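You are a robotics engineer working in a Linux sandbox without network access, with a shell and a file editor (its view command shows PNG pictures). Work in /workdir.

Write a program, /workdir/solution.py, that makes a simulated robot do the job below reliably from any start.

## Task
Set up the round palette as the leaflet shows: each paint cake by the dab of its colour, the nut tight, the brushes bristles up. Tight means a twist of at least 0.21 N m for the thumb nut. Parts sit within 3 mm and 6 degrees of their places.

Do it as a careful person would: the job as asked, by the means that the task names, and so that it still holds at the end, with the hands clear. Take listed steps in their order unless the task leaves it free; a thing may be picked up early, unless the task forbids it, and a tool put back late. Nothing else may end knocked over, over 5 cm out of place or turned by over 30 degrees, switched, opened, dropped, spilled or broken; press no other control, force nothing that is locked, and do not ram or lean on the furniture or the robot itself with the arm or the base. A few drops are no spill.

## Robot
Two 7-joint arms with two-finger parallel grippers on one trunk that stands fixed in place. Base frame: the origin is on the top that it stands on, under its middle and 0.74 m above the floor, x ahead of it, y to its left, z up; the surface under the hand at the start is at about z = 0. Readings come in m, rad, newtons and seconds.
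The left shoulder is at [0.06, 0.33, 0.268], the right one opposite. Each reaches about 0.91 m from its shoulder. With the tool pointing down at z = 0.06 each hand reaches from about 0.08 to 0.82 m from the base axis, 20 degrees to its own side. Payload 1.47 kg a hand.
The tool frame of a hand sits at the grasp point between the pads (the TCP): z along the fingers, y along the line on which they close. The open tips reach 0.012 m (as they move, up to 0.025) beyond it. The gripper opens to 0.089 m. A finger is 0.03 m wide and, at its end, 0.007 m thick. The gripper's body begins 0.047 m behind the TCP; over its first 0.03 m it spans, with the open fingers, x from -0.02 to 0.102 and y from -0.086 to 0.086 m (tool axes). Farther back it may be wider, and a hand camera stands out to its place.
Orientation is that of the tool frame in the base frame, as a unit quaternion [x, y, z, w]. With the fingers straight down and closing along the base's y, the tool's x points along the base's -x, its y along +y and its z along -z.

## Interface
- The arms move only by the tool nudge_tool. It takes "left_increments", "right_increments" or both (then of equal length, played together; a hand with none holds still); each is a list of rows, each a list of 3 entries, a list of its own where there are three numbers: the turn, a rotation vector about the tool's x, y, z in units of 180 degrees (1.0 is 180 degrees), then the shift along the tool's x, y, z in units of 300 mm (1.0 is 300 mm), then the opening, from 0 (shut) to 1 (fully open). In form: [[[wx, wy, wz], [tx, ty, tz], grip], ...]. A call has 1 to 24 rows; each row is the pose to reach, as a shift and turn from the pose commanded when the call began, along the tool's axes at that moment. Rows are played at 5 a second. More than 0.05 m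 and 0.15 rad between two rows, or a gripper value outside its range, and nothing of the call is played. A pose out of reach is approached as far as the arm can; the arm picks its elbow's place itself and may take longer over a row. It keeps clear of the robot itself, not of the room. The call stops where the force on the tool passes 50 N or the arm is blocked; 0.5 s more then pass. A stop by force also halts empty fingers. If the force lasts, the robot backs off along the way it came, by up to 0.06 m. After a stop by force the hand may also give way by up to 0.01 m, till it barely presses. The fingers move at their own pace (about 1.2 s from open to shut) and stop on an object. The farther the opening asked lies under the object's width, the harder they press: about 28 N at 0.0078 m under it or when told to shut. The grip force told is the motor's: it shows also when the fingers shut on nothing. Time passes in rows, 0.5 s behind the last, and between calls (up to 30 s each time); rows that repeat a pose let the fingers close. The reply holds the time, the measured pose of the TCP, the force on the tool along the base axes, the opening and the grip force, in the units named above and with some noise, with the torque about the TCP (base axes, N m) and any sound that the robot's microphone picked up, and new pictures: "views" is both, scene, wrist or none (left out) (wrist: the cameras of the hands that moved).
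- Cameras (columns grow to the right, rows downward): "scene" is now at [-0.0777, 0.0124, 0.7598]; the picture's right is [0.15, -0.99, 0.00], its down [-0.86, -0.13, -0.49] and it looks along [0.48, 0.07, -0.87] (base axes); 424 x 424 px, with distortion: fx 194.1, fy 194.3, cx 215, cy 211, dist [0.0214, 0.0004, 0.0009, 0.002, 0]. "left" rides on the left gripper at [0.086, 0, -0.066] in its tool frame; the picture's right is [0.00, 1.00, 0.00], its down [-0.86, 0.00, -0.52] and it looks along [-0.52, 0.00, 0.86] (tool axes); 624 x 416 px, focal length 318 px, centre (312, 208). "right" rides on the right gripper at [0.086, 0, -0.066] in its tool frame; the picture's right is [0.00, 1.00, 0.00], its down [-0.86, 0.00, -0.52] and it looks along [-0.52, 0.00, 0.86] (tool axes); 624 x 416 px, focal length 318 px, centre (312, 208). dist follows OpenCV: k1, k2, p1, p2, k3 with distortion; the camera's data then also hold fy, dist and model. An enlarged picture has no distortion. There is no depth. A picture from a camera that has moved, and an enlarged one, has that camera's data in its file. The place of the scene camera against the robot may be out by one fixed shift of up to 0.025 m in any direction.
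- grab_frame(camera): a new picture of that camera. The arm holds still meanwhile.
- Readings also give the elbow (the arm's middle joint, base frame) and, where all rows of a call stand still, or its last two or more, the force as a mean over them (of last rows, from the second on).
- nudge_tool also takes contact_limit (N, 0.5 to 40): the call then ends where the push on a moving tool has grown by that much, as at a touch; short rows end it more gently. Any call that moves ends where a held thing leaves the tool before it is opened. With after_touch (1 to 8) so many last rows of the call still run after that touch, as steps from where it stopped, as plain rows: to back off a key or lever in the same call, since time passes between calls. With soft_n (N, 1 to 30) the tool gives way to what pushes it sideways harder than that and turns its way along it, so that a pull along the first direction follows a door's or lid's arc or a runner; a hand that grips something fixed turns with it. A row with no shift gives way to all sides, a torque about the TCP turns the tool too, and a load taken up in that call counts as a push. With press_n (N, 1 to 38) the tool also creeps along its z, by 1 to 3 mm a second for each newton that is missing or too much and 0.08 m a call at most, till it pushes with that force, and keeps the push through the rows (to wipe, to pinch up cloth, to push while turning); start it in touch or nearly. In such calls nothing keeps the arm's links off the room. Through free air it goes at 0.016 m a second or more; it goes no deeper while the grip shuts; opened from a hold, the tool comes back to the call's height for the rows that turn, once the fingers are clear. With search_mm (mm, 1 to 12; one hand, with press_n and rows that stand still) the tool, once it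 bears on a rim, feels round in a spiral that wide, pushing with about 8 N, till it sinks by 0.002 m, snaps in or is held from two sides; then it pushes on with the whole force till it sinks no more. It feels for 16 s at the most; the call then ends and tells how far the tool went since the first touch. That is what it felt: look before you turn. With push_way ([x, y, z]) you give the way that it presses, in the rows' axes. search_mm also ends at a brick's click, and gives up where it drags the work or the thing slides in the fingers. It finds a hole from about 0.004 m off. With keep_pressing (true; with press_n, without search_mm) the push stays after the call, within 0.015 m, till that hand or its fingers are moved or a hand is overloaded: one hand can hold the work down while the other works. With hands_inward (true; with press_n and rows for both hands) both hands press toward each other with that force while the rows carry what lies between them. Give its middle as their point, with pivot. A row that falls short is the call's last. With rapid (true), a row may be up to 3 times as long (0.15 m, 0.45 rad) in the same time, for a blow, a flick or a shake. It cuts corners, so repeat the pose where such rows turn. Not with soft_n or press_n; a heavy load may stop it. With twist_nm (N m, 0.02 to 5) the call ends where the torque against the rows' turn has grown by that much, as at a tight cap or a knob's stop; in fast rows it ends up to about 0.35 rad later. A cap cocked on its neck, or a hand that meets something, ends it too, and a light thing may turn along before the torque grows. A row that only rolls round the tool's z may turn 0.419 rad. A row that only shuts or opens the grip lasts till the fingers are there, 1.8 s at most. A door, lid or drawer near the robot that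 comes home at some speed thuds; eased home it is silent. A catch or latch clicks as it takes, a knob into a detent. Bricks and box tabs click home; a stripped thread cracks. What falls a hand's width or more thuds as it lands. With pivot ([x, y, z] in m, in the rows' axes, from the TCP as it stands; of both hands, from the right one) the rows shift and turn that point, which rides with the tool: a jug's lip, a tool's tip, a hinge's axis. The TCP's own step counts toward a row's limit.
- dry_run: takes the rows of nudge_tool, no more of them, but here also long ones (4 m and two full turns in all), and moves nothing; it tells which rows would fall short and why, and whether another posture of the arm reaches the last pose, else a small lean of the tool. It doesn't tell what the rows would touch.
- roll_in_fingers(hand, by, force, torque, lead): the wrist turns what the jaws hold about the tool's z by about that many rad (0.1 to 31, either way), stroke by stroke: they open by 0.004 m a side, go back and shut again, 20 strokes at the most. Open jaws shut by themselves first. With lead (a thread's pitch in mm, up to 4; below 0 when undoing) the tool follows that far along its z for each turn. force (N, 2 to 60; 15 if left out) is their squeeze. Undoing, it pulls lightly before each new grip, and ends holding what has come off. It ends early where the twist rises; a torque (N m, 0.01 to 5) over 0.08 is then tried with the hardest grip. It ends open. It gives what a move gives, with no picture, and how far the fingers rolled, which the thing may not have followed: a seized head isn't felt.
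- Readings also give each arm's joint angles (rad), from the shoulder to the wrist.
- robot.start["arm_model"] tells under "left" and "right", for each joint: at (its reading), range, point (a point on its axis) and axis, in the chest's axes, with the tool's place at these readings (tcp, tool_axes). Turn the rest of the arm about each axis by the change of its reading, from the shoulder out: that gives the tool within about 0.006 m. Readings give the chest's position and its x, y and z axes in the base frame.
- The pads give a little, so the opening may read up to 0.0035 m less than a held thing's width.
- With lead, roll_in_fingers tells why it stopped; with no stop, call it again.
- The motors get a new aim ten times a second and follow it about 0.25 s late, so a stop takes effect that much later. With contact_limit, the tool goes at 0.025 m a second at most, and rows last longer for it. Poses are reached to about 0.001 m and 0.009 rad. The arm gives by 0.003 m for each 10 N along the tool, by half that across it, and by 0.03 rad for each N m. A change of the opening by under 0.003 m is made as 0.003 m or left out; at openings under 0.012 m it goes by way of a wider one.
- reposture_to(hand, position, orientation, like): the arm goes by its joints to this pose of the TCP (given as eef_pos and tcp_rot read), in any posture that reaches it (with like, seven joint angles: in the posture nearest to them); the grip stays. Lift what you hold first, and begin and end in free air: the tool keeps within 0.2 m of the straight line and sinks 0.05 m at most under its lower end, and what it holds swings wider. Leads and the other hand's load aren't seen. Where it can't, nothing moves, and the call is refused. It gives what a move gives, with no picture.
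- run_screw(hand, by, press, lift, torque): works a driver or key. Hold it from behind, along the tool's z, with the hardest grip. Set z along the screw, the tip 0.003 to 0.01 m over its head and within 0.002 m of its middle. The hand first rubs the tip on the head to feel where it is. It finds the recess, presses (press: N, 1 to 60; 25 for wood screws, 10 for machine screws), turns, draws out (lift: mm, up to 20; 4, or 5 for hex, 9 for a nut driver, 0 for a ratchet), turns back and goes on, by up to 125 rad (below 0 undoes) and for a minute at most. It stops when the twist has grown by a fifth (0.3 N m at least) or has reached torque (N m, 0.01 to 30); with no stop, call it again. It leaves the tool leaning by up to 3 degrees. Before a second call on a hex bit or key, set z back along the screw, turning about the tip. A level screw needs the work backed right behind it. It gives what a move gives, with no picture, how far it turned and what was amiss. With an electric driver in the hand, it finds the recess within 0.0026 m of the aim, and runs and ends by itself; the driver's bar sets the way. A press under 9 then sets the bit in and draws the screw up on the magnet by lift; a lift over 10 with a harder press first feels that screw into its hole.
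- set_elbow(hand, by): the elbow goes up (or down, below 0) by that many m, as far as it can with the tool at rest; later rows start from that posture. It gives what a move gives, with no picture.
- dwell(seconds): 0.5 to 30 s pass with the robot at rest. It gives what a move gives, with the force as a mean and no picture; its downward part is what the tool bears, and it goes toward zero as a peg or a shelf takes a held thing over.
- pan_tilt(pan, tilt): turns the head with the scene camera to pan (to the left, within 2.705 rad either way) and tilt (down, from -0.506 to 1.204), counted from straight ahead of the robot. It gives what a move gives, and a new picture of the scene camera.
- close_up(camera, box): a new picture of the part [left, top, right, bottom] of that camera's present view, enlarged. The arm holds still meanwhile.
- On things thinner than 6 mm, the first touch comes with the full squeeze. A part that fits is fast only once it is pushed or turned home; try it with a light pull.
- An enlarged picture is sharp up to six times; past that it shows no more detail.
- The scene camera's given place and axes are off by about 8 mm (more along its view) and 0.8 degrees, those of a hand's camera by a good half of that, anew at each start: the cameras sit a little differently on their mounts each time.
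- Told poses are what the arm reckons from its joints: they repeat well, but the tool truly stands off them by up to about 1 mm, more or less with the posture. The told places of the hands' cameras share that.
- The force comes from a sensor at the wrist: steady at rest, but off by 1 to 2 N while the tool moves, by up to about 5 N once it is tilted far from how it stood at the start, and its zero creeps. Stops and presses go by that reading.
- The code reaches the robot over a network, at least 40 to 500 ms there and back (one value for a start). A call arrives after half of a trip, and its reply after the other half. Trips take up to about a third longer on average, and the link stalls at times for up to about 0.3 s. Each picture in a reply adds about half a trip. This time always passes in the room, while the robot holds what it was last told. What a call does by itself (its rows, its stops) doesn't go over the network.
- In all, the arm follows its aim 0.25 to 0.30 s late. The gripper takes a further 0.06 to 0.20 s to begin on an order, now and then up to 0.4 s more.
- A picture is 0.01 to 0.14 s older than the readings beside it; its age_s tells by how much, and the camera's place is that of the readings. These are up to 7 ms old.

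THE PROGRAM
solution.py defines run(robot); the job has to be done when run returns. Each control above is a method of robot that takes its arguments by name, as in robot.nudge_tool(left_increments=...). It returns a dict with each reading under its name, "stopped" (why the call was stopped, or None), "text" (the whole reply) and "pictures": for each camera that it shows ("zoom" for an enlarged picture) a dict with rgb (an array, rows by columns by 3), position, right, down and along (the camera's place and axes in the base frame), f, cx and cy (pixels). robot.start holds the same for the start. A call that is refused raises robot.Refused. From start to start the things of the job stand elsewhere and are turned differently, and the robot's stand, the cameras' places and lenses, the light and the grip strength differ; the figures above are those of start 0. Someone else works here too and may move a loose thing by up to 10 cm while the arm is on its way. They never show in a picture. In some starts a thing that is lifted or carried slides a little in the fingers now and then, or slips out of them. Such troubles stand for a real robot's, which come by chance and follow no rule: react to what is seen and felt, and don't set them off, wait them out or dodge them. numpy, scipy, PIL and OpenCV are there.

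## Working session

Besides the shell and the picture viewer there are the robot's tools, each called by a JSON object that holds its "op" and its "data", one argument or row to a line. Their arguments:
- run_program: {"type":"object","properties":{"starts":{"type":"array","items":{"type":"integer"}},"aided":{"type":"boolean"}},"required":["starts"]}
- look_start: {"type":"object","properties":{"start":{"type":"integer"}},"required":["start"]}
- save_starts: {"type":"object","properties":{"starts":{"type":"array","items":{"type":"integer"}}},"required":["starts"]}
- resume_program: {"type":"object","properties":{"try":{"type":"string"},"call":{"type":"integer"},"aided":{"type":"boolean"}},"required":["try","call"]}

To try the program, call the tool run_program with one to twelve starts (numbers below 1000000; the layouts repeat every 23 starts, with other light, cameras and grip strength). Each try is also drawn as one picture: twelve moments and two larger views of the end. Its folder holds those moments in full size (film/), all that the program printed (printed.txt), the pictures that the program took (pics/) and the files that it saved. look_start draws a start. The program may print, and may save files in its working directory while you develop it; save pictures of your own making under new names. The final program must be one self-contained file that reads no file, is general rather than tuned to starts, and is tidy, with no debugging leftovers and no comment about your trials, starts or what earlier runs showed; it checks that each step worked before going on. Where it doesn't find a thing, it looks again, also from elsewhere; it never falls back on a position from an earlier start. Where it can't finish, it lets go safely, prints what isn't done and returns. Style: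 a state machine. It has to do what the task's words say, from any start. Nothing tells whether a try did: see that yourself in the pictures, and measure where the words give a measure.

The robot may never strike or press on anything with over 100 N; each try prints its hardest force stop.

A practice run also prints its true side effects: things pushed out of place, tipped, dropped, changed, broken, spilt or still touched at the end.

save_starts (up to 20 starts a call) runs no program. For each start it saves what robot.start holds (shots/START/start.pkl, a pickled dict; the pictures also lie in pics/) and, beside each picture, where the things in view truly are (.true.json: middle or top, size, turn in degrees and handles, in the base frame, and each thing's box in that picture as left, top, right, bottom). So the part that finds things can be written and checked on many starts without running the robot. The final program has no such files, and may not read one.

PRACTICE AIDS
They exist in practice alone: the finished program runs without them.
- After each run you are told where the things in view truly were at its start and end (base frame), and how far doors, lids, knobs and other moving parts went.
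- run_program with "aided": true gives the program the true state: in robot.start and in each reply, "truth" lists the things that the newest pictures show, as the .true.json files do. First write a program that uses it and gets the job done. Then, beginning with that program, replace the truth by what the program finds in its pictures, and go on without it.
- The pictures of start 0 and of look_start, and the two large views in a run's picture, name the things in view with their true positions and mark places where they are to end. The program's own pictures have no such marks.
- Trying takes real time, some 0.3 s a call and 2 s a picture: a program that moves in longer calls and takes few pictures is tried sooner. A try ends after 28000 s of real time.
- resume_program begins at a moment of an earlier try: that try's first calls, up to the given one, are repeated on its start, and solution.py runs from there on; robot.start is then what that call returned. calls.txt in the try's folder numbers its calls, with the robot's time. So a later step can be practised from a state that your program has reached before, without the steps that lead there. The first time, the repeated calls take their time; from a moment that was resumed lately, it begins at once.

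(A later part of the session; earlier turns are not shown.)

View /workdir/pics/m.png

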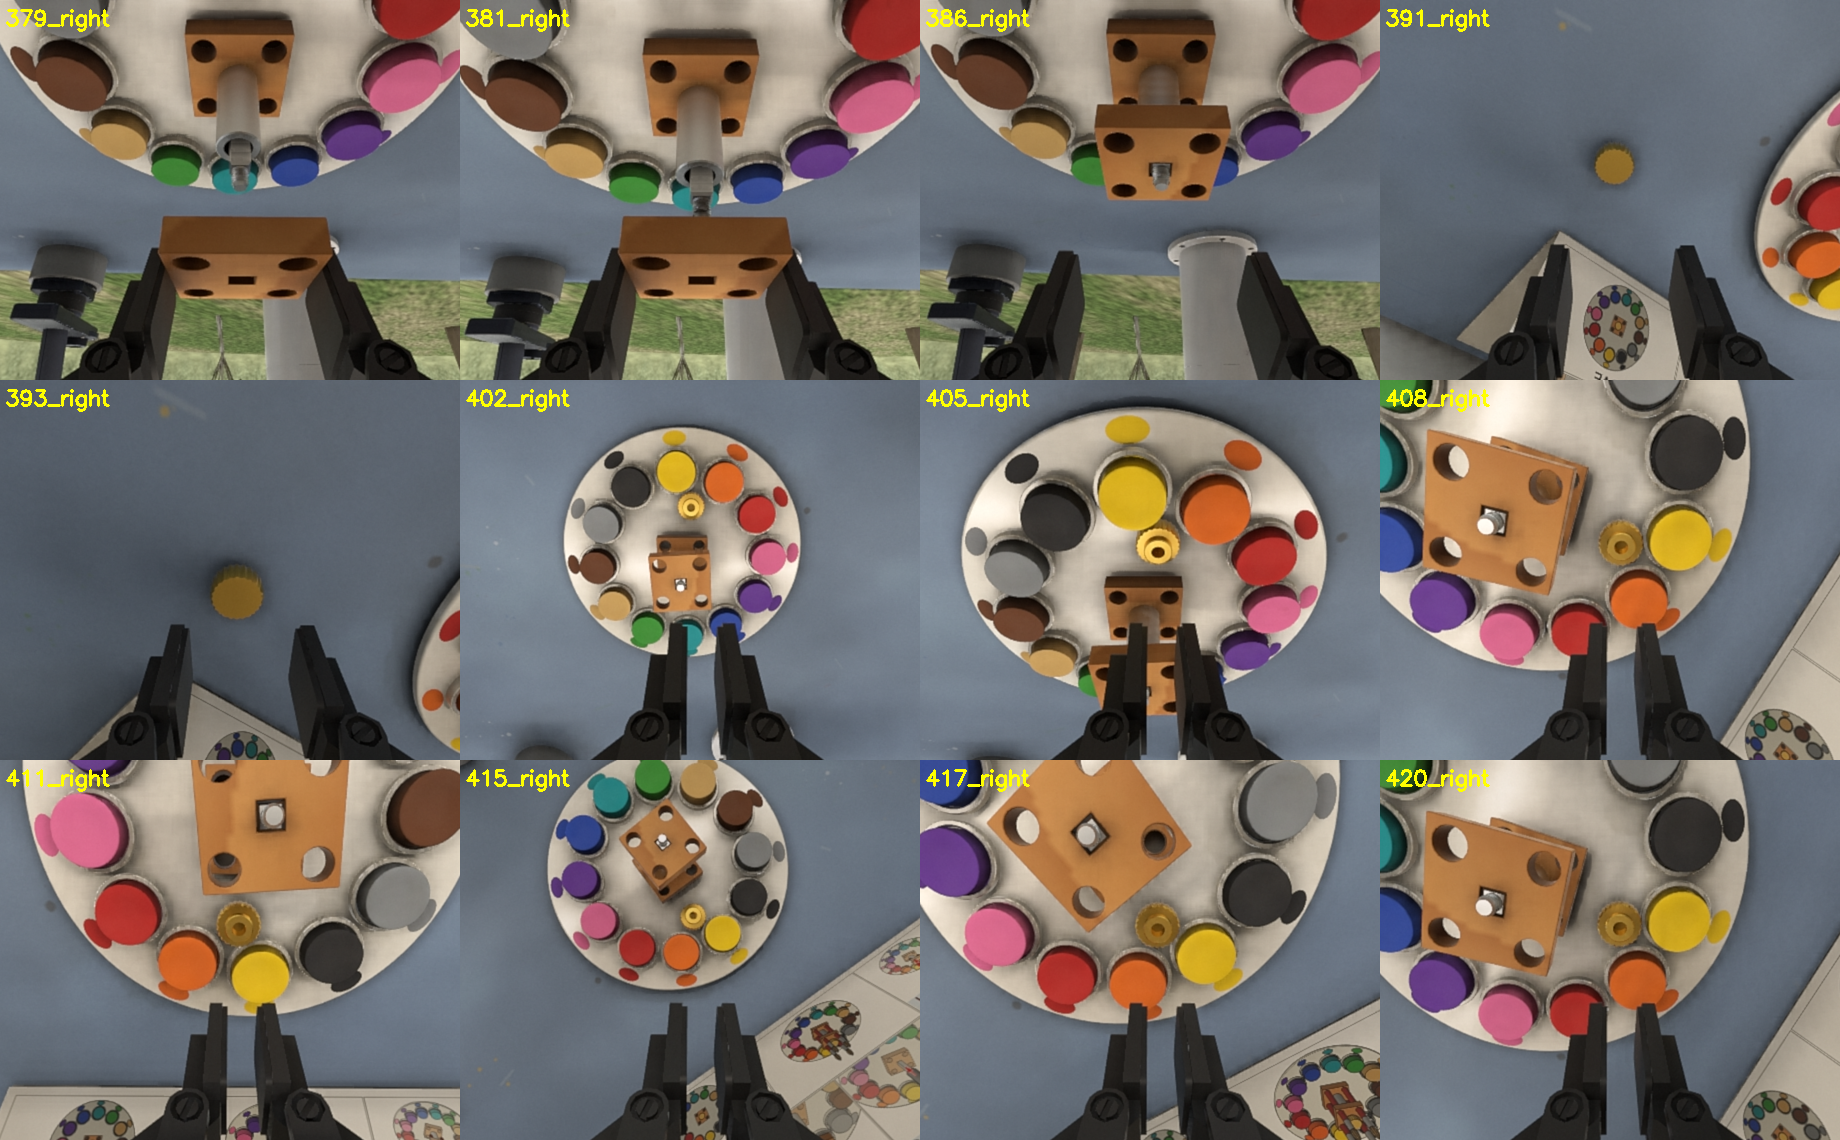

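```bash
cd /workdir && cat src/p1_base.py src/p8_grip.py
```

```text
"""Sets up the round palette as its leaflet shows.

The hand cameras survey the table and are calibrated on the dish. A state machine then takes
the parts in the leaflet's order: it locates a part, grips it, measures how it sits in the
fingers and where the dish stands, inserts it by feel and checks by eye that it is seated.
Lengths are in m, angles in rad; poses are 4 x 4 matrices in the base frame.
"""
from collections import deque
from contextlib import suppress
from copy import copy
from dataclasses import dataclass
from enum import Enum, auto
from functools import partial

import cv2
import numpy as np
from scipy import ndimage, stats
from scipy.optimize import least_squares, linear_sum_assignment
from scipy.sparse.csgraph import dijkstra
from scipy.spatial.transform import Rotation

# ---------------------------------------------------------------------------------------------
# The kit
# ---------------------------------------------------------------------------------------------


@dataclass(frozen=True)
class Grip:
    """A way to hold an upright part: the fingers close along its y."""
    pitch: float        # of the fingers from straight down; above 0 the camera is on top
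    depth: float        # how far the fingers' leading corner passes the part's axis
    level: float        # of the fingers' lowest corner, over the part's underside
    cost: float


@dataclass(frozen=True)
class Kind:
    """Shape of a part. Its frame sits at its middle, with z pointing up once it is in place."""
    name: str
    colours: tuple
    radius: float       # half the side, if it is square
    height: float
    drop: float         # from this far over its seat it slides home when it is let go
    grips: tuple
    rounding: float = 0.0       # radius of its rims
    boss: float = 0.0           # height of a narrower stub under it
    square: bool = False
    reversible: bool = True
    mirror: float = 0.0         # share of its outline that may vanish as it mirrors the mat

    @property
    def span(self):
        """From where to where along its z the part has its full width and its own colour."""
        foot = -self.height / 2
        return (foot, foot + BRUSH_HANDLE) if self is BRUSH else (foot + self.boss, -foot)


# The cakes in the order of the leaflet's steps 2 to 4.
CAKE_ORDER = ("pink", "red", "orange", "yellow", "green", "teal", "blue", "purple",
              "black", "grey", "brown", "beige")
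CAKE = Kind("paint cake", CAKE_ORDER, 0.0189, 0.019, 0.003, (
    Grip(0, 0.015, 0.008, 0), Grip(0.3, 0.021, 0.008, 0.6), Grip(-0.3, 0.021, 0.008, 1),
    Grip(0.6, 0.021, 0.008, 1.4), Grip(-0.6, 0.018, 0.008, 2), Grip(0.9, 0.016, 0.008, 2.5)),
    rounding=0.002)
PLATE = Kind("brush plate", ("wood",), 0.0275, 0.014, 0.006, (
    Grip(0.54, 0.012, 0.002, 0), Grip(0.72, 0.014, 0.002, 0.5), Grip(0.3, 0.018, 0.002, 0.5),
    Grip(0, 0.015, 0.002, 0.8), Grip(-0.5, 0.010, 0.002, 2)), square=True)
SLEEVE = Kind("spacer sleeve", ("steel",), 0.011, 0.050, 0.01, (
    Grip(0, 0.015, 0.026, 0), Grip(0.35, 0.019, 0.022, 0.6), Grip(-0.3, 0.019, 0.022, 1),
    Grip(0.8, 0.009, 0.012, 2), Grip(-0.8, 0.009, 0.012, 2.5), Grip(1.1, 0.009, 0.016, 2.5)),
    mirror=0.15)
NUT = Kind("thumb nut", ("brass",), 0.0135, 0.018, 0.004, (
    Grip(0, 0.015, 0.007, 0), Grip(0.4, 0.021, 0.004, 1), Grip(-0.4, 0.018, 0.004, 1.5),
    Grip(0.8, 0.0115, -0.004, 3), Grip(-0.8, 0.0115, -0.004, 3.5)), boss=0.006, reversible=False)
BRUSH = Kind("brush", ("lacquer",), 0.0056, 0.162, 0.009, (
    Grip(-0.75, 0.007, 0.103, 0), Grip(-1.0, 0.007, 0.104, 0.7), Grip(-1.2, 0.006, 0.107, 2),
    Grip(-1.0, 0.0045, 0.092, 1.5), Grip(-1.2, 0.0045, 0.092, 2.5), Grip(1.35, 0.0045, 0.093, 4),
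    Grip(1.4, 0.007, 0.115, 6)), reversible=False)
KINDS = (BRUSH, PLATE, SLEEVE, NUT, CAKE)

DISH_RADIUS, DISH_FLOOR = 0.136, 0.012
WELL_RING, WELL_RADIUS, WELL_RIM = 0.095, 0.023, 0.019
DAB_RING, DAB_LEVEL, DAB_HALF_AXES = 0.1255, 0.0127, (0.0073, 0.0116)
POST_HALF, POST_SHOULDER, POST_TOP = 0.005, 0.090, 0.100
CRUISE = POST_TOP + 0.015       # things are carried with their underside at this height
THREAD_START, THREAD_PITCH_MM = 0.0975, 1.25
TIGHTENING_NM = 0.30            # the task asks for 0.21 at least
SEAT_SHIFT, BRUSH_SEAT_SHIFT, SEAT_TURN = 0.0025, 0.005, np.radians(5.5)
PLATE_HOLES = 0.0187 * np.array([(1, 1, 0), (1, -1, 0), (-1, 1, 0), (-1, -1, 0)])
PLATE_HOLE_RADIUS, PLATE_SQUARE_HALF = 0.0066, 0.0055
SLEEVE_BORE = 0.0072
NUT_BORE, NUT_BOSS_RADIUS, NUT_MEAN_RADIUS = 0.004, 0.0083, 0.0131
BRUSH_TAPER, BRUSH_HANDLE, BRUSH_FERRULE = 0.012, 0.105, 0.133    # from the handle's end
BRUSH_POINT, BRUSH_POINT_SLOPE = (0.1528, 0.161), -0.415          # where the bristles narrow
BRUSH_END_RADIUS = 0.003
BRUSH_ON_REST, REST_SPAN, REST_HALF_WIDTH, REST_TOP = 0.018, (0.043, 0.111), 0.02, 0.02
LEAFLET_WIDTH, LEAFLET_HEIGHT, LEAFLET_LEAN = 0.42, 0.27, np.radians(30)
CLUTTER_HEIGHT = 0.035

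# The dabs, anticlockwise from the dish's x axis, along which the post's sides run.
DAB_ORDER = ("yellow", "black", "grey", "brown", "beige", "green", "teal", "blue", "purple",
             "pink", "red", "orange")
COLOURS = {"pink": (222, 116, 164), "red": (186, 57, 55), "orange": (222, 115, 51),
           "yellow": (234, 205, 46), "green": (71, 151, 69), "teal": (51, 155, 164),
           "blue": (58, 84, 175), "purple": (108, 70, 161), "black": (60, 60, 61),
           "grey": (138, 144, 149), "brown": (108, 73, 56), "beige": (192, 162, 104),
           "white": (230, 231, 224), "wood": (205, 140, 80), "brass": (180, 150, 70),
           "glint": (255, 255, 200), "gold": (200, 155, 50), "lacquer": (170, 55, 45),
           "steel": (140, 142, 144), "bore": (40, 44, 52), "mat": (112, 130, 152)}
SHEENS = {"brass": ("gold", "glint"), "steel": ("bore",)}       # how else a metal may look

# ---------------------------------------------------------------------------------------------
# Geometry
# ---------------------------------------------------------------------------------------------

UP = np.array([0.0, 0.0, 1.0])


class Setback(Exception):
    """A step could not be carried out; the state machine tries it afresh."""


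class NoWay(Setback):
    """A move could not be planned or was refused; nothing has moved."""


def frame(position=(0, 0, 0), turn=(0, 0, 0)):
    """Pose(s) from position(s) and rotation vector(s)."""
    position, turn = np.broadcast_arrays(np.asarray(position, float), np.asarray(turn, float))
    pose = np.tile(np.eye(4), position.shape[:-1] + (1, 1))
    matrices = Rotation.from_rotvec(turn.reshape(-1, 3).copy()).as_matrix()
    pose[..., :3, :3] = matrices.reshape(position.shape + (3,))
    pose[..., :3, 3] = position
    return pose


OVERTURNED = frame(turn=(np.pi, 0, 0))


def yawed(angles):
    return frame(turn=np.multiply.outer(angles, UP))


def moved(pose, shift):
    """The pose(s) shifted along the base axes."""
    return frame(shift) @ pose


def inverse(pose):
    return np.linalg.inv(pose)


def apply(pose, points):
    """Points (n, 3) carried by pose(s) (..., 4, 4)."""
    return points @ np.swapaxes(pose[..., :3, :3], -1, -2) + pose[..., None, :3, 3]


def turn_of(pose):
    return Rotation.from_matrix(pose[..., :3, :3]).as_rotvec()


def norm(vectors):
    return np.sqrt(np.einsum("...i,...i", vectors, vectors))


def unit(vectors):
    return vectors / np.maximum(norm(vectors), 1e-12)[..., None]


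def round_trip(count):
    return np.arange(count) * 2 * np.pi / count


def heading(angles):
    return np.stack([np.cos(angles), np.sin(angles), np.zeros_like(angles)], -1)


SPOKES = heading(round_trip(len(DAB_ORDER)))      # toward the wells and dabs, in the dish's frame


def bearing_of(pose):
    """The direction in which the pose's z points, seen from above."""
    return np.arctan2(pose[1, 2], pose[0, 2])


def between(start, end, shares):
    """Poses on the straight way from start to end."""
    shares = np.asarray(shares, float)[:, None]
    step = inverse(start) @ end
    return start @ frame(shares * step[:3, 3], shares * turn_of(step))


def aligned(pose, axis):
    """The pose turned about its origin, the shortest way, until its z lies along axis."""
    cross = np.cross(pose[:3, 2], axis)
    angle = np.arctan2(norm(cross), pose[:3, 2] @ axis)
    about = unit(cross) if norm(cross) > 1e-9 else pose[:3, 0]
    result = frame(turn=about * angle) @ pose
    result[:3, 3] = pose[:3, 3]
    return result


def levelled(pose, level):
    """The pose set upright at that height."""
    return moved(aligned(pose, UP), (level - pose[2, 3]) * UP)


@dataclass(eq=False)
class Solid:
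    """A cylinder about its pose's z, or a box where two half widths are given."""
    pose: np.ndarray
    half_width: object
    half_height: float

    def distance(self, points):
        local = np.abs((points - self.pose[:3, 3]) @ self.pose[:3, :3])
        if np.ndim(self.half_width):
            excess = local - [*self.half_width, self.half_height]
        else:
            excess = np.stack([norm(local[..., :2]) - self.half_width,
                               local[..., 2] - self.half_height], -1)
        return norm(np.maximum(excess, 0)) + np.minimum(excess.max(-1), 0)

    @property
    def reach(self):
        return np.hypot(np.linalg.norm(self.half_width), self.half_height)


def solid_of(kind, pose, margin=0.0):
    radius = kind.radius + margin
    return Solid(pose, (radius, radius) if kind.square else radius, kind.height / 2 + margin)


def nearest(solids, points, within=0.15):
    """Distance from each point to the nearest solid; solids farther off are skipped."""
    flat = points.reshape(-1, 3)
    result = np.full(len(flat), within)
    for solid in solids:
        near = norm(flat - solid.pose[:3, 3]) < solid.reach + within
        if near.any():
            result[near] = np.minimum(result[near], solid.distance(flat[near]))
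    return result.reshape(points.shape[:-1])


@dataclass(eq=False)
class Part:
    """One part of the kit, and what is known of it."""
    kind: Kind
    colour: str
    pose: np.ndarray = None     # where it was seen last
    merit: float = 0.0          # how sure that sighting was
    rest: Solid = None          # the rest that a brush lies on
    seat: np.ndarray = None     # its place in the dish's frame, once it is in
    upset: bool = False         # whether it may lie any way up, on anything
    attempts: int = 0

    def __str__(self):
        return f"{self.colour} {self.kind.name}" if self.kind is CAKE else self.kind.name

    def lose(self):
        """Notes that only a close look can tell where the part is."""
        self.merit, self.upset, self.seat = 0.0, True, None


@dataclass(eq=False)
class Slot:
    """Where a part belongs."""
    kind: Kind
    colour: str
    pose: np.ndarray            # in the dish's frame
    mouth: float                # how far over its seat the part first meets the well, post or hole
    screwed: bool = False       # whether the part of the step before is screwed down to it
    part: Part = None           # what fills it

    def __str__(self):
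        return str(Part(self.kind, self.colour)) + " (screwed tight)" * self.screwed

    @property
    def rise(self):
        """How far over its seat the part arrives: clear of the post and of the brushes."""
        if self.kind is BRUSH:
            return BRUSH.height + 0.03
        return max(self.mouth + 0.03, CRUISE - self.pose[2, 3] + self.kind.height / 2)

    def is_for(self, part):
        return part.kind is self.kind and part.colour == self.colour

    def holds(self, pose):
        """Whether a part at that pose in the dish's frame sits in this slot."""
        error = inverse(self.pose) @ matched(self.kind, pose, self.pose)
        shift = np.hypot(norm(error[:2, 3]), max(error[2, 3], 0))
        return (shift < (BRUSH_SEAT_SHIFT if self.kind is BRUSH else SEAT_SHIFT)
                and norm(turn_of(error)) < SEAT_TURN)


def leaflet_slots():
    """The places of all parts, in the order of the leaflet's steps."""
    def slot(kind, colour, foot, mouth, spot=(0, 0, 0), screwed=False):
        return Slot(kind, colour, frame(spot + (foot + kind.height / 2) * UP), mouth - foot, screwed)

    wells = dict(zip(DAB_ORDER, SPOKES * WELL_RING))
    lower_plate = DISH_FLOOR + PLATE.height
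    return [*[slot(CAKE, colour, DISH_FLOOR, WELL_RIM, wells[colour]) for colour in CAKE_ORDER],
            slot(PLATE, "wood", DISH_FLOOR, POST_TOP),
            slot(SLEEVE, "steel", lower_plate, POST_TOP),
            slot(PLATE, "wood", lower_plate + SLEEVE.height, POST_TOP),
            slot(NUT, "brass", THREAD_START, POST_TOP),
            slot(NUT, "brass", POST_SHOULDER, POST_TOP, screwed=True),
            *[slot(BRUSH, "lacquer", DISH_FLOOR, POST_SHOULDER, hole) for hole in PLATE_HOLES]]


def matched(kind, pose, like):
    """Of the poses in which a part looks as it does at pose, the one that is nearest to like."""
    if kind.reversible and pose[:3, 2] @ like[:3, 2] < 0:
        pose = pose @ OVERTURNED
    turn = inverse(pose) @ like
    spin = np.arctan2(turn[1, 0] - turn[0, 1], turn[0, 0] + turn[1, 1])
    return pose @ yawed(np.round(spin / (np.pi / 2)) * np.pi / 2 if kind.square else spin)


def balls_of(kind, pose):
    """Balls (x, y, z, radius) that fill a part."""
    size = min(kind.radius, kind.height / 2, 0.007)
    spread, top = kind.radius - size, kind.height / 2 - size
    ring = heading(round_trip(8)) * spread
    if kind.square:
        ring[1::2] *= np.sqrt(2)
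    ring = np.vstack([ring, np.zeros(3)]) if spread > 0 else np.zeros((1, 3))
    levels = np.linspace(-top, top, int(np.ceil(top / size)) + 1)
    centres = apply(pose, np.concatenate([ring + level * UP for level in levels]))
    return np.c_[centres, np.full(len(centres), size)]


def skin_of(kind, count=50):
    """Spots spread over a part's body, and their normals times the areas that they stand for."""
    low, high = kind.span
    shares = (np.arange(count)[:, None] + 0.5) / count
    outward = heading(np.arange(count) * np.pi * (3 - np.sqrt(5)))
    rim = outward / np.abs(outward).max(1, keepdims=True) if kind.square else outward
    wall = rim * kind.radius + (low + shares * (high - low)) * UP
    face = rim * kind.radius * np.sqrt(shares)
    spots = [wall, face + low * UP, face + high * UP]
    normals = [2 * (high - low) * (np.trunc(rim) if kind.square else rim),
               *(np.tile(side * kind.radius * UP, (count, 1)) for side in (-1, 1))]
    return np.vstack(spots), np.vstack(normals) * np.pi * kind.radius / count


def ball_gap(first, second):
    """Least gap between two sets of balls (..., n, 4) and (..., m, 4)."""
    centres, others = first[..., :3], second[..., :3]
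    squares = (norm(centres)[..., :, None] ** 2 + norm(others)[..., None, :] ** 2
               - 2 * centres @ np.swapaxes(others, -1, -2))
    gaps = np.sqrt(np.maximum(squares, 0)) - first[..., :, None, 3] - second[..., None, :, 3]
    return gaps.min((-1, -2))


def carried(pose, balls):
    """Balls (n, 4) carried by pose(s)."""
    centres = apply(pose, balls[:, :3])
    return np.concatenate([centres, np.broadcast_to(balls[:, 3:], centres.shape[:-1] + (1,))], -1)



# ---------------------------------------------------------------------------------------------
# Choosing a grip
# ---------------------------------------------------------------------------------------------

FINGER_PLAY, RELEASE_PLAY, SQUEEZE = 0.014, 0.009, 0.010


def hold_for(kind, grip):
    """The pose of a part in the frame of the tool that grips it so."""
    tool = FINGERS_DOWN @ frame(turn=(0, grip.pitch, 0))
    across = np.copysign(grip.depth - FINGER_HALF_WIDTH * np.cos(grip.pitch), grip.pitch)
    level = grip.level - kind.height / 2 + FINGER_HALF_WIDTH * np.sin(abs(grip.pitch))
    return inverse(moved(tool, np.array([across, 0, level]) - fingertip(2 * kind.radius) * tool[:3, 2]))


def fitting_holds(kind):
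    """The holds in which a part can be put into its slot, with their costs; cheapest first."""
    return [(grip.cost, hold_for(kind, grip)) for grip in sorted(kind.grips, key=lambda grip: grip.cost)]


def spare_holds(kind):
    """Holds from all round, with their costs, for a part that has to be turned or freed first."""
    tip, middle = fingertip(2 * kind.radius), np.mean(kind.span)
    levels = np.linspace(-0.06, 0.04, 6) if kind is BRUSH else [middle]
    holds = [(0.01 / depth + 100 * abs(aside) + 20 * abs(level),
              frame((aside, 0, tip - depth), (0, pitch, 0)) @ frame(-level * UP))
             for pitch in round_trip(16 if kind is BRUSH else 32) for level in levels
             for depth in (0.008, 0.004) for aside in ((0,) if kind is BRUSH else (0, 0.009, -0.009))]
    return sorted(holds, key=lambda pair: pair[0])


def spins(kind, either_way_up=False):
    """Turns that leave a part as it is."""
    turns = yawed(round_trip(4 if kind.square else 18))
    return np.concatenate([turns, turns @ OVERTURNED]) if either_way_up and kind.reversible else turns


def lift_for(kind, pose):
    """How far a part at pose has to rise before it may be carried."""
    balls = balls_of(kind, pose)
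    return max(CRUISE - (balls[:, 2] - balls[:, 3]).min(), 0.04)


def pick_ways(room, part, arm, hold):
    """The ways to take a part from where it lies, so that it sits in the fingers at hold."""
    kind, pose = part.kind, part.pose
    if abs(pose[2, 2]) < 0.995 and not kind.square:
        pose = matched(kind, pose, lying(0, bearing_of(pose)))
    tools = pose @ spins(kind, True) @ inverse(hold)
    skew = 0.45 if kind.square or abs(pose[2, 2]) > 0.75 else 0.1
    tools = tools[(np.abs(tools[:, 2, 1]) < skew) & (tools[:, 2, 2] < -0.5)]
    return room.descents(arm, tools, lift_for(kind, pose), 2 * kind.radius + FINGER_PLAY, part)


def place_ways(room, part, slot, arm, hold):
    """The ways to bring a part that sits in the fingers at hold to its slot."""
    tools = room.dish @ slot.pose @ spins(part.kind, True) @ inverse(hold)
    opening = 2 * part.kind.radius + RELEASE_PLAY
    return room.descents(arm, tools[tools[:, 2, 2] < 0], slot.rise, opening, part)


def lay_ways(room, part, arm, hold):
    """The ways to lay a part that sits in the fingers at hold on a free spot, upright if it can be."""
    kind, spots = part.kind, room.free_spots(arm, part)
    opening = 2 * kind.radius + RELEASE_PLAY
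    choices = [(0, 0.008, resting(kind)[::3])] if kind is not BRUSH else []
    choices += [(5, 0.02, lying(kind.radius, round_trip(6)))] if not kind.square else []
    for cost, longest_fall, poses in choices:
        tools = (poses[:, None] @ spins(kind, True) @ inverse(hold)).reshape(-1, 4, 4)
        fingers = carried(tools, finger_balls(opening))
        falls = np.maximum((fingers[..., 3] - fingers[..., 2]).max(1), 0)
        usable = (np.abs(tools[:, 2, 1]) < 0.1) & (tools[:, 2, 2] < -0.45) & (falls < longest_fall)
        if usable.any():
            tools = moved(tools[usable], spots[:, None] + falls[usable, None] * UP).reshape(-1, 4, 4)
            ways = room.descents(arm, tools, CRUISE, opening, part)
            for way in ways:
                way.cost += cost + 300 * falls[usable].min()
            if ways:
                return ways
    return []


def choose_grip(room, part, holds, ways_on, habit):
    """The best (arm, hold, ways to pick) for which ways_on(arm, hold) knows how to go on, or None."""
    best, best_cost = None, np.inf
    for hold_cost, hold in holds:
        for arm in room.arms:
            cost = hold_cost + 0.3 * (arm is not habit)
            picks = pick_ways(room, part, arm, hold) if cost < best_cost else []
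            onward = ways_on(arm, hold) if picks and cost + picks[0].cost < best_cost else []
            if onward and cost + picks[0].cost + onward[0].cost < best_cost:
                best, best_cost = (arm, hold, picks), cost + picks[0].cost + onward[0].cost
    return best
```

```bash
cd /workdir && cat src/p3_room.py
```

```text
# ---------------------------------------------------------------------------------------------
# The room and the ways through it
# ---------------------------------------------------------------------------------------------

HOVER_MARGIN, OWN_MARGIN = 0.03, 0.028      # least gaps at rest: to the room and to the robot
TRAVEL_MARGIN, TRAVEL_FLOOR = 0.05, POST_TOP + 0.003
FUNNEL = 0.06               # the margin's growth with each rad that a way leads from a tight end
LOADED_SWING = 1.2          # the most that a joint turns at one go while the hand is loaded
TUCKED = (-1.15, 0, 2.2, 0, 2.1)        # joints 2 to 6 with the hand drawn up to the shoulder
EASY_REACH = 0.41           # at this distance from its shoulder a hand can lean every way
UNSURVEYED = (Solid(frame((0.4, 0, 0)), (1.2, 1.5), LEAFLET_HEIGHT - 0.01),
              Solid(frame((1.14, 0, 0)), (0.5, 1.5), 1.5))


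@dataclass
class Descent:
    """A way down to one of several poses."""
    cost: float
    index: int
    top: np.ndarray         # the pose that it starts from
    posture: np.ndarray


def waypoints(arm, ends):
    """Postures by which a way between the ends may lead: over or beside the straight way, or tucked."""
    line = np.linspace(*ends, 5)
    tools = arm.forward(line)[0]
    tools[:, :3, 3] = np.linspace(*tools[[0, -1], :3, 3], len(line))
    outward = unit((tools[:, :3, 3] - arm.shoulder) * [1, 1, 0])
    detours = np.concatenate([moved(tools, rise * UP + push * outward)
                              for rise in (0, 0.05, 0.11, 0.2, 0.3) for push in (0, 0.1, -0.1)])
    vias, reached = arm.solve(detours, np.tile(line, (len(detours) // len(line), 1)), 20)
    tucked = np.c_[line[:, 0], np.tile(TUCKED, (len(line), 1)), line[:, 6]]
    return np.vstack([vias[reached], tucked, (tucked + line) / 2])


def shortest_path(nodes, is_open):
    """The indices of the postures on a short open way from the first to the second, or None."""
    steps = nodes[:, None] - nodes
    lengths = 0.8 + np.abs(steps).max(-1) + 0.5 * norm(steps) + 0.3 * norm(steps[..., :6]) ** 2
    checked = set()
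    for _ in range(300):
        distances, before = dijkstra(lengths, indices=0, return_predecessors=True)
        if np.isinf(distances[1]):
            break
        path = [1]
        while path[0] != 0:
            path.insert(0, before[path[0]])
        for leg in zip(path, path[1:]):
            if leg not in checked and not is_open(*nodes[list(leg)]):
                lengths[leg] = np.inf
                break
            checked.add(leg)
        else:
            return path
    return None


class Room:
    """What the arms have to keep clear of, and how they get about."""

    def __init__(self, arms):
        self.arms = arms
        self.fixtures = list(UNSURVEYED)
        self.clutter = []
        self.mat = None         # the mat's outline
        self.dish = None
        self.parts = []
        self.shunned = []

    def other(self, arm):
        return next(other for other in self.arms if other is not arm)

    def place_dish(self, pose):
        self.dish = pose
        for part in self.parts:
            if part.seat is not None:
                part.pose = pose @ part.seat

    def note(self, part, sighting):
        """Takes down where a loose part was seen, or with None that it was missed."""
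        part.merit = sighting.merit if sighting else 0.0
        if sighting:
            part.pose = sighting.pose
            if part.kind is BRUSH and not part.upset:
                part.rest = rest_under(part.pose)
            self.clutter = [solid for solid in self.clutter if solid.distance(part.pose[:3, 3]) > 0]

    def loose(self):
        """The parts that are neither in place nor in a hand."""
        return [part for part in self.parts
                if part.seat is None and all(part is not arm.load for arm in self.arms)]

    def mat_margin(self, point):
        """How far the point lies within the mat's outline."""
        return cv2.pointPolygonTest(self.mat, point[:2].tolist(), True)

    def is_on_mat(self, point, margin=0.0):
        """Whether the point lies over the mat, and beside the dish and the fixtures."""
        return (self.mat_margin(point) > margin
                and norm(point[:2] - self.dish[:2, 3]) > DISH_RADIUS + margin
                and nearest(self.fixtures, point) > margin)

    def free_spots(self, arm, without):
        """A few places on the mat, in the arm's easy reach, that are far from everything."""
        grid = np.meshgrid(np.arange(0.2, 0.56, 0.03), np.arange(-0.1, 0.6, 0.03) * arm.outward, [0])
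        points = np.stack(grid, -1).reshape(-1, 3)
        points = points[[self.is_on_mat(point, 0.04) for point in points]]
        gaps = nearest(self.solids(without), points, 0.1)
        reaches = norm(points[:, :2] - arm.shoulder[:2])
        return points[np.argsort(0.4 * np.abs(reaches - EASY_REACH) - gaps)[:12:4]]

    def uprights(self, without=None):
        """Everything that stands out from the table and from the dish's floor."""
        held = [arm.load for arm in self.arms]
        solids = [solid_of(part.kind, part.pose) for part in self.parts
                  if part.merit and part is not without and part not in held]
        return solids + ([] if self.dish is None else [self.post()]) + self.clutter + self.fixtures

    def look_alikes(self, colour):
        """The known things that may show that colour."""
        parts = [part for part in self.parts if part.merit
                 and (part.kind is BRUSH or colour_gap(COLOURS[part.colour], colour) < 0.5)]
        return [self.post(), *self.fixtures, *(solid_of(part.kind, part.pose, 0.002) for part in parts)]

    def solids(self, without=None):
        solids = self.uprights(without) + [part.rest for part in self.parts if part.rest]
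        if self.dish is not None:
            solids += [Solid(self.dish, DISH_RADIUS, DISH_FLOOR), *self.wells()]
        return solids

    def post(self):
        return Solid(self.dish, POST_HALF * 1.4, POST_TOP)

    def wells(self):
        return [Solid(well, WELL_RADIUS, WELL_RIM) for well in self.dish @ frame(SPOKES * WELL_RING)]

    def clearance(self, balls, without=None):
        """Least gap between each set of balls (..., n, 4) and the table with all on it."""
        gaps = np.minimum(nearest(self.solids(without), balls[..., :3], 0.12), balls[..., 2])
        return (gaps - balls[..., 3]).min(-1)

    def freedom(self, arm, postures, burden, without=None):
        """For each posture: the least gap to the room, and that to the robot itself.

        The robot guards itself as though its fingers were wide open.
        """
        tools, upper, lower = arm.shape(postures)
        hand = carried(tools, np.vstack([burden, finger_balls(FULL_OPENING)]))
        outer = np.concatenate([hand, lower], 1)
        other = self.other(arm)
        guarded = np.vstack([MAST, other.keep_out() if other.load else other.at_rest])
        whole = np.concatenate([outer, upper], 1)
        return (self.clearance(np.concatenate([hand[:, :len(burden)], lower, upper[:, 4:]], 1), without),
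                np.minimum.reduce([ball_gap(whole, guarded), ball_gap(outer, arm.column),
                                   ball_gap(outer, upper[:, :4]), ball_gap(hand, upper)]))

    def shun(self, arm, pose):
        """Notes a tool pose that has led to trouble; the like of it is chosen less readily."""
        self.shunned.append((arm, pose))

    def dislike(self, arm, poses, gap, own_gap):
        """The cost of tool poses: for tight quarters, reaching across, leaning jaws and past trouble."""
        costs = 40 * np.maximum(0.02 - gap, 0) + 60 * np.maximum(0.055 - own_gap, 0)
        costs += 2 * np.maximum(-arm.outward * poses[:, 1, 3], 0) + 3 * np.abs(poses[:, 2, 1])
        for pose in (pose for whose, pose in self.shunned if whose is arm):
            steps = inverse(pose) @ poses
            costs += 3 * np.exp(-(norm(steps[:, :3, 3]) / 0.04) ** 2 - (norm(turn_of(steps)) / 0.4) ** 2)
        return costs

    def stances(self, arm, poses, burden, margin, without=None):
        """The ways to put the tool at the poses: (indices of the poses, postures, costs)."""
        roomy = np.flatnonzero(self.clearance(carried(poses, burden), without) > margin)
        if not len(roomy):
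            return roomy, np.zeros((0, 7)), np.zeros(0)
        index, postures = arm.postures_for(poses[roomy])
        if not len(index):
            return index, postures, np.zeros(0)
        gap, own_gap = self.freedom(arm, postures, burden, without)
        costs = arm.strain(postures) + self.dislike(arm, poses[roomy[index]], gap, own_gap)
        good = (gap > margin) & (own_gap > OWN_MARGIN)
        return roomy[index[good]], postures[good], costs[good]

    def finger_room(self, poses, opening, part):
        """The gap beside the fingers as they come down to the poses; below 0 if they hit."""
        fingers = finger_balls(opening)
        lowest, *higher = (self.clearance(carried(moved(poses, rise * UP), fingers), part)
                           for rise in (0, 0.005, 0.02, 0.04))
        return np.where(lowest > -0.001, np.min(higher, 0), -1)

    def descents(self, arm, poses, rise, opening, part):
        """The ways to bring the hand down to the poses from rise above them, cheapest first."""
        gaps = self.finger_room(poses, opening, part) if len(poses) else np.zeros(0)
        roomy = np.flatnonzero(gaps > 0.002)
        if not len(roomy):
            return []
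        body = np.vstack([finger_balls(opening).reshape(2, -1, 4)[:, -3:].reshape(-1, 4), GRIPPER_BODY])
        index, postures, costs = self.stances(arm, poses[roomy], body, 0.003, part)
        if not len(index):
            return []
        index = roomy[index]
        tops = moved(poses[index], rise * UP)
        postures, reached = arm.solve(tops, postures)
        gap, own_gap = self.freedom(arm, postures, body)
        costs += 0.5 * arm.strain(postures) + self.dislike(arm, tops, gap, own_gap)
        costs += 500 * np.maximum(0.0055 - gaps[index], 0)
        return [Descent(costs[way], index[way], tops[way], postures[way]) for way in np.argsort(costs)
                if reached[way] and gap[way] > 0.003 and own_gap[way] > OWN_MARGIN]

    def route(self, arm, goal):
        """Postures that lead from where the arm stands to goal, clear of everything."""
        burden = arm.burden()

        def lowest(postures):
            return (apply(arm.forward(postures)[0], burden[:, :3])[..., 2] - burden[:, 3]).min(1)

        ends = np.stack([arm.joints, goal])
        gap, own_gap = self.freedom(arm, ends, burden)
        own_margin = min(0.045, own_gap.min() - 0.003)
        floor = min(TRAVEL_FLOOR, lowest(ends).min() - 0.003)

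        def is_clear(postures):
            gaps, own_gaps = self.freedom(arm, postures, burden)
            funnels = gap - 0.003 + FUNNEL * np.abs(postures[:, None] - ends).max(-1)
            margins = funnels.min(1, initial=TRAVEL_MARGIN)
            return (gaps > margins) & (own_gaps > own_margin) & (lowest(postures) > floor)

        def is_open(start, end):
            turns = np.abs(end - start)
            way = np.linspace(start, end, 3 + int(turns[:6].sum() / 0.06 + turns[6] / 0.2))
            places = arm.forward(way)[0][:, :3, 3]
            stray = norm(places - np.linspace(places[0], places[-1], len(way))).max()
            sag = min(places[0, 2], places[-1, 2]) - places[:, 2].min()
            return stray < 0.15 and sag < 0.035 and is_clear(way).all()

        if is_open(*ends):
            return ends[1:]
        vias = waypoints(arm, ends)
        nodes = np.vstack([ends, vias[is_clear(vias)]])
        path = shortest_path(nodes, is_open)
        if path is None:
            raise NoWay(f"the {arm.side} arm has no clear way")
        return nodes[path[1:]]

    def travel(self, arm, pose, posture):
        """Takes the tool to pose, with the arm in that posture."""
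        corners = [arm.joints, *self.route(arm, posture)]
        stride = LOADED_SWING if arm.load else np.inf
        route = np.vstack([np.linspace(start, end, 2 + int(np.abs(end - start).max() / stride))[1:]
                           for start, end in zip(corners, corners[1:])])
        for via in route[:-1]:
            arm.swing(via)
        arm.swing(posture, pose)

    def travel_by_any(self, arm, ways):
        """Takes the arm to the top of the first of the descents that it can get to."""
        tried = []
        for way in ways:
            if way.index not in tried and len(tried) < 6:
                try:
                    self.travel(arm, way.top, way.posture)
                    return way
                except NoWay:
                    tried.append(way.index)
                    self.shun(arm, way.top)
        raise NoWay(f"the {arm.side} arm cannot get to where it is wanted")

    def travel_to_any(self, arm, poses, costs):
        """Takes the tool to the handiest of the poses."""
        index, postures, strains = self.stances(arm, poses, arm.burden(), HOVER_MARGIN)
        totals = costs[index] + strains + 0.4 * np.abs(postures - arm.joints).max(1, initial=0)
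        self.travel_by_any(arm, [Descent(totals[way], index[way], poses[index[way]], postures[way])
                                 for way in np.argsort(totals)])

    def park(self, arm):
        """Takes the arm up and aside, out of the way of the other one."""
        spot = arm.shoulder * [1, 1, 0] + (0.17, 0.33 * arm.outward, 0.37)
        if norm(arm.pose[:3, 3] - spot) > 0.02:
            self.travel_to_any(arm, moved(yawed(round_trip(6)) @ FINGERS_DOWN, spot), np.zeros(6))
        arm.at_rest = arm.keep_out()

    def make_way_for(self, arm):
        """Parks the other arm, unless that one holds something."""
        if not self.other(arm).load:
            self.park(self.other(arm))
```

```bash
cd /workdir && cat dev/hook.py; echo ------; cat dev/lg.py; echo -----; ls dev; sed -n 1,110p src/p2_arm.py
```

```text
# ---- development hooks (not part of the final program)
import pickle as _pk, time as _tm, os as _os
_OPT = dict(resume=None, stop_after=None)
try: _OPT.update(eval(open('/workdir/dev/opt.txt').read()))
except FileNotFoundError: pass
class _Rec:
    def __init__(s, robot):
        s.r = robot; s.start = robot.start; s.Refused = robot.Refused; s.n = 0; s.f = open('log.pkl', 'wb'); s.t = robot.start.get('time_s', 0)
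        s.put('start', s.slim(robot.start))
    def slim(s, r):
        r = dict(r)
        if r.get('pictures'): r['pictures'] = {k: {**v, 'rgb': None} for k, v in r['pictures'].items()}
        return r
    def put(s, *a): _pk.dump(a, s.f); s.f.flush()
    def __getattr__(s, name):
        def call(**kw):
            s.n += 1
            try: r = getattr(s.r, name)(**kw)
            except s.r.Refused as e:
                s.put('refused', s.n, name, kw, str(e)); raise
            s.t = r.get('time_s', s.t)
            s.put('call', s.n, name, kw, s.slim(r)); return r
        return call
def _freeze(job):
    link = job.eyes.link; robot = link.robot; pics = link.readings.pop('pictures', None); link.robot = None
    class P(_pk.Pickler):
        def persistent_id(s, o):
            if isinstance(o, Kind): return ('kind', KINDS.index(o))
            if isinstance(o, np.ndarray) and o.ndim == 3 and o.shape[0] > 400: return ('cls', 'UP')
            if isinstance(o, Solid) and o in UNSURVEYED: return ('uns', UNSURVEYED.index(o))
            if isinstance(o, type) and globals().get(o.__name__) is o and o.__module__ == __name__: return ('cls', o.__name__)
    import io; b = io.BytesIO(); P(b).dump(job); link.robot = robot
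    return b.getvalue()
def _thaw(data, robot):
    import io
    class U(_pk.Unpickler):
        def persistent_load(s, p): return KINDS[p[1]] if p[0] == 'kind' else UNSURVEYED[p[1]] if p[0] == 'uns' else globals()[p[1]]
    job = U(io.BytesIO(data)).load(); job.eyes.link.robot = robot
    job.__dict__.setdefault('toured', deque(maxlen=30))
    for a in job.room.arms: a.__dict__.setdefault('mount_shifts', []); a.__dict__.setdefault('mat_colour', None if a.__dict__.get('mat_tint') is None else 125 * np.exp(np.insert(a.mat_tint, 1, 0))); a.column = COLUMN + [*a.shoulder[:2], 0, 0]
    return job
def _read(path):
    out = []
    with open(path + '/log.pkl', 'rb') as f:
        try:
            while True: out.append(_pk.load(f))
        except EOFError: return out
def run(robot):
    rec = _Rec(robot); state = State.SURVEY
    if _OPT['resume']:
        path, n = _OPT['resume']
        e = [e for e in _read(path) if e[0] == 'state' and e[1] == n][0]
        job = _thaw(e[3], rec); state = State[e[2]]; rec.n = n
    else: job = Job(rec)
    t0 = _tm.time()
    while state is not State.DONE:
        rec.put('state', rec.n, state.name, _freeze(job), str(job.slot), rec.t, _tm.time() - t0)
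        if _OPT['stop_after'] is not None and sum(s.part is not None for s in job.slots) >= _OPT['stop_after'] and job.surveyed: break
        if job.setbacks >= _OPT.get('setbacks', 5): print('DEV STOP'); break
        state = job.step(state)
    print('calls', rec.n, 'sim', round(rec.t), 'real', round(_tm.time() - t0), 'cpu', round(_tm.process_time()))
if _OPT.get('drops'):
    _grasp = Job.grasp; _seen = []; _plan = []
    def _dropping(self):
        if not _plan:
            g = np.random.default_rng(int(abs(self.room.dish[0, 3]) * 1e7))
            _plan.extend([-1, *g.choice(12, _OPT['drops'][0], replace=False)])
            for n, p in zip((12 + 2 * g.integers(2), 13, 15, 17 + g.integers(4)), _OPT['drops'][1:]):
                if g.random() < p: _plan.append(n)
        out = _grasp(self); n = self.slots.index(self.slot)
        if n in _plan and n not in _seen:
            _seen.append(n); arm = self.arm; g = arm.grip
            arm.set_opening(2 * self.part.kind.radius + 0.006); arm.set_opening(g)
            print('DROP', self.part); self.check_load()
        return out
    Job.grasp = _dropping
------
# log tools: python3 dev/lg.py RUN [from [to]]
import sys; sys.path[:0]=['/workdir/dev']
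from ld import *
import re
exec(open('/workdir/dev/hook.py').read().split('def run(robot)')[0],S.__dict__)
def path(r): return r if r.startswith('/') else '/workdir/runs/'+r
import functools
@functools.cache
def read(r): return S._read(path(r))
import functools
@functools.cache
def picfiles(r):
    ns=[e[1] for e in read(r) if e[0]=='call' and e[2]=='grab_frame']
    fs=sorted(glob.glob(path(r)+'/pics/*.png'),key=lambda f:int(f.split('/')[-1].split('_')[0]))
    return dict(zip(ns,fs[len(fs)-len(ns):]))
def withpics(r,n,rep):
    rep=dict(rep)
    if rep.get('pictures'):
        rep['pictures']={k:{**v,'rgb':cv2.imread(picfiles(r)[n])[...,::-1]} for k,v in rep['pictures'].items()}
    return rep
class Replay:
    class Refused(Exception): pass
    def __init__(s,r,L,n):
        s.r=r; s.q=[e for e in L if e[0] in('call','refused') and e[1]>n]; s.start=L[0][1]
    def __getattr__(s,name):
        def call(**kw):
            e=s.q.pop(0); assert e[2]==name,(e[1],e[2],name)
            s.n=e[1]
            if e[0]=='refused': raise s.Refused(e[4])
            return withpics(s.r,e[1],e[4])
        return call
def job_at(r,n,L=None,name=None):
    L=L or read(r); e=[e for e in L if e[0]=='state' and e[1]<=n and name in(None,e[2])][-1]
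    return S._thaw(e[3],Replay(r,L,e[1])),S.State[e[2]]
def view_at(r,n,L=None):
    """the job as it stood at the picture of call n, and that view"""
    L=L or read(r); e=[e for e in L if e[0]=='state' and e[1]<n][-1]
    job=S._thaw(e[3],None); link=job.eyes.link
    for c in L:
        if c[0]=='call' and e[1]<c[1]<n: link.readings.update(c[4])
    link.robot=Replay(r,L,n-1); side=link.robot.q[0][3]['camera']
    v=job.eyes.snap([a for a in job.room.arms if a.side==side][0]); v.truth=link.readings.get('truth'); return job,v
def show(r,a=0,b=10**9):
    for e in read(r):
        if e[0]=='start' or not a<=e[1]<=b: continue
        if e[0]=='state': print(f'-- {e[2]} {e[4]} t={e[5]:.0f}')
        elif e[0]=='refused': print(e[1],e[2],'REFUSED',e[4][:150])
        else:
            kw,rep=e[3],e[4]; h=kw.get('hand') or kw.get('camera') or ('left' if 'left_increments' in kw else 'right')
            if e[2]=='grab_frame': print(e[1],'pic',h); continue
            rows=kw.get(h+'_increments'); o={k:(np.round(v,3).tolist()) for k,v in kw.items() if k not in('hand','position','orientation','like',h+'_increments')}
            print(e[1],e[2][:5],h[0],f'{len(rows)}r g{rows[-1][2]*88.8:.1f}' if rows else '',o or '',np.round(np.array(rep[h+'_eef_pos'])*1000,1).tolist(),'F',rep[h+'_wrist_force'],'w',rep[h+'_width'],rep[h+'_gripper_force'],re.sub(r'\(.*?hand\)','',rep['stopped'] or '')[:70])
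def overlay(v,items,crop=None,scale=1):
    im=np.clip(v.image,0,255).astype(np.uint8)
    x0,y0,x1,y1=crop or (0,0,*v.size); im=cv2.resize(im[y0:y1,x0:x1],None,fx=scale,fy=scale,interpolation=cv2.INTER_CUBIC)
    for outline,pose,solids in items:
        t=S.trace(v,outline,pose,0,solids)
        if t:
            for p,s,e in zip(v.pixels(S.apply(pose,t.points)),t.sharp,abs(t.misfit(pose))):
                q=(p-[x0,y0]+.5)*scale-.5; cv2.circle(im,tuple(map(int,q.round())),1,(0,255,0) if s and e<1.2 else (255,0,0) if s else (0,0,255),-1)
    return im

def setbacks(r):
    """(first call, last call, state, slot) of the states that ended in a setback"""
    st=[e for e in read(r) if e[0]=='state']
    return [(a[1]+1,b[1],a[2],a[4]) for a,b in zip(st,st[1:]) if b[2]=='RECOVER']
def pics_in(r,a,b): return [e[1] for e in read(r) if e[0]=='call' and e[2]=='grab_frame' and a<=e[1]<=b]
def save(ims,cols=None,name='m'):
    h=max(i.shape[0] for i in ims); w=max(i.shape[1] for i in ims); cols=cols or len(ims)
    ims=[np.pad(np.clip(i,0,255).astype(np.uint8),((0,h-i.shape[0]),(0,w-i.shape[1]),(0,0))) for i in ims]; ims+=[ims[0]*0]*(-len(ims)%cols)
    cv2.imwrite(f'/workdir/pics/{name}.png',np.vstack([np.hstack(ims[k:k+cols]) for k in range(0,len(ims),cols)])[...,::-1])
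if __name__=='__main__': show(sys.argv[1],*map(int,sys.argv[2:]))
-----
__pycache__
bh.pkl
bh.py
bh2.py
bh3.py
bh4.py
bh5.py
bh6.py
bh7.py
bh8.py
bias.py
build.sh
cams.py
collect.py
corr0.npy
drops.py
ends.py
exp.py
fake.py
geo.py
hook.py
ins.py
ld.py
leaf.py
lg.py
lint.py
maps.py
mont.py
nuts.py
opt.txt
plain.py
plan.py
probe.py
replay.py
routes.py
solution_run038.py
sub.py
surv.py
v013.py
xl.py
# ---------------------------------------------------------------------------------------------
# The robot
# ---------------------------------------------------------------------------------------------

FULL_OPENING = 0.0888
FINGER_HALF_WIDTH = 0.015
ELBOW_FOLD = 3.1            # beyond this angle the forearm comes too near the upper arm
FINGERS_DOWN = OVERTURNED
CAMERA_MOUNT = frame((0.0863, 0, -0.0664), (0, -0.5435, 0)) @ yawed(np.pi / 2)
# The robot's body as balls (x, y, z, radius): in the tool frame, under a shoulder, in the base frame.
GRIPPER_BODY = np.array([
    *[(0, y, -0.068, 0.023) for y in (-0.03, -0.01, 0.01, 0.03)],
    (0, -0.02, -0.1, 0.032), (0, 0.02, -0.1, 0.032),
    (0, 0, -0.135, 0.046), (0, 0, -0.17, 0.048), (0, 0, -0.21, 0.042), (0, 0, -0.25, 0.042),
    (-0.046, 0, -0.092, 0.02), (-0.046, 0, -0.115, 0.02),
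    (0.094, 0, -0.08, 0.021), (0.072, 0, -0.103, 0.009), (0.055, 0, -0.115, 0.009)])
COLUMN = np.array([(0, 0, -0.01, 0.066), (0, 0, 0.04, 0.052), (0, 0, 0.09, 0.05), (0, 0, 0.14, 0.05),
                   (0, 0, 0.19, 0.055), (-0.06, 0, 0.03, 0.033)])
MAST = np.array([(0, 0, 0.02, 0.03), (0, 0, 0.06, 0.025), (0, 0, 0.1, 0.022), (-0.04, 0, 0.12, 0.025)]
                + [(-0.14 * (z - 0.12), 0, z, 0.022) for z in np.arange(0.14, 0.72, 0.03)]
                + [(-0.08, 0, 0.76, 0.08)])


def fingertip(opening):
    """How far the tips reach beyond the TCP; the fingers swing on parallel links."""
    return np.sqrt(0.055 ** 2 - (opening / 2 - 0.0089) ** 2) - 0.030


def finger_balls(opening):
    """The fingers and their links, as balls in the tool frame."""
    tip, half = fingertip(opening), opening / 2
    joint = np.array([0, half + 0.010, tip - 0.045, 0.013])
    knuckle = np.array([0, 0.045 + 0.355 * opening, -0.04 - 0.4 * opening, 0.012])
    one = np.array([(x, half + 0.0035, tip - z, 0.0035)
                    for x in np.linspace(-0.0125, 0.0125, 5) for z in (0.003, 0.011)]
                   + [(x, half + 0.007, tip - z, 0.0075)
                      for x in (-0.008, 0.008) for z in (0.022, 0.034)]
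                   + [joint, (joint + knuckle) / 2, knuckle])
    return np.vstack([one, one * [1, -1, 1, 1]])


def hand_balls(opening):
    return np.vstack([finger_balls(opening), GRIPPER_BODY])


class Link:
    """The line to the robot; it keeps the newest readings."""

    def __init__(self, robot):
        self.robot = robot
        self.readings = dict(robot.start)

    def call(self, control, **arguments):
        try:
            reply = getattr(self.robot, control)(**arguments)
        except self.robot.Refused as refusal:
            raise NoWay(f"{control} was refused: {refusal}") from refusal
        self.readings.update(reply)
        return reply


class Arm:
    """Kinematics and moves of one arm, and what its hand holds."""

    def __init__(self, link, side):
        self.link, self.side = link, side
        model = link.readings["arm_model"][side]
        chest = np.array(link.readings["chest position"])
        self.zero = np.array(model["at"])
        self.low, self.high = np.array(model["range"]).T
        self.high[3] = min(self.high[3], ELBOW_FOLD)
        self.points = np.array(model["point"]) + chest
        self.axes = unit(np.array(model["axis"]))
        self.flange = frame(np.array(model["tcp"]) + chest,
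                            Rotation.from_matrix(np.array(model["tool_axes"]).T).as_rotvec())
        self.shoulder = self.points[1]
        self.outward = np.sign(self.shoulder[1])
        self.column = COLUMN + [*self.shoulder[:2], 0, 0]
        self.aim = self.pose                # the pose last commanded
        self.grip = self.opening            # the opening last commanded
        self.mount_shifts = []              # of the camera's told place from CAMERA_MOUNT
        self.camera_error = np.eye(4)       # of the camera's true pose from the told one
        self.mat_colour = None              # as that camera sees it
        self.load = None                    # the part in the fingers
        self.hold = None                    # its pose in the tool frame
        self.at_rest = self.keep_out()      # where the arm stands while the other one works

    def reading(self, name):
        return self.link.readings[f"{self.side}_{name}"]

    @property
    def pose(self):
        return frame(self.reading("eef_pos"), Rotation.from_quat(self.reading("tcp_rot")).as_rotvec())

    @property
    def joints(self):
        return np.array(self.reading("joint angles"))

    @property
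    def opening(self):
        return self.reading("width")

    def forward(self, postures):
        """Tool poses, and points on and directions of the joint axes, for postures (n, 7)."""
        turns = frame(turn=(postures - self.zero)[..., None] * self.axes)
        turns[..., :3, 3] = self.points - np.einsum("njab,jb->nja", turns[..., :3, :3], self.points)
        chain = turns.copy()
        for joint in range(1, 7):
            chain[:, joint] = chain[:, joint - 1] @ turns[:, joint]
        axes = np.einsum("njab,jb->nja", chain[..., :3, :3], self.axes)
```

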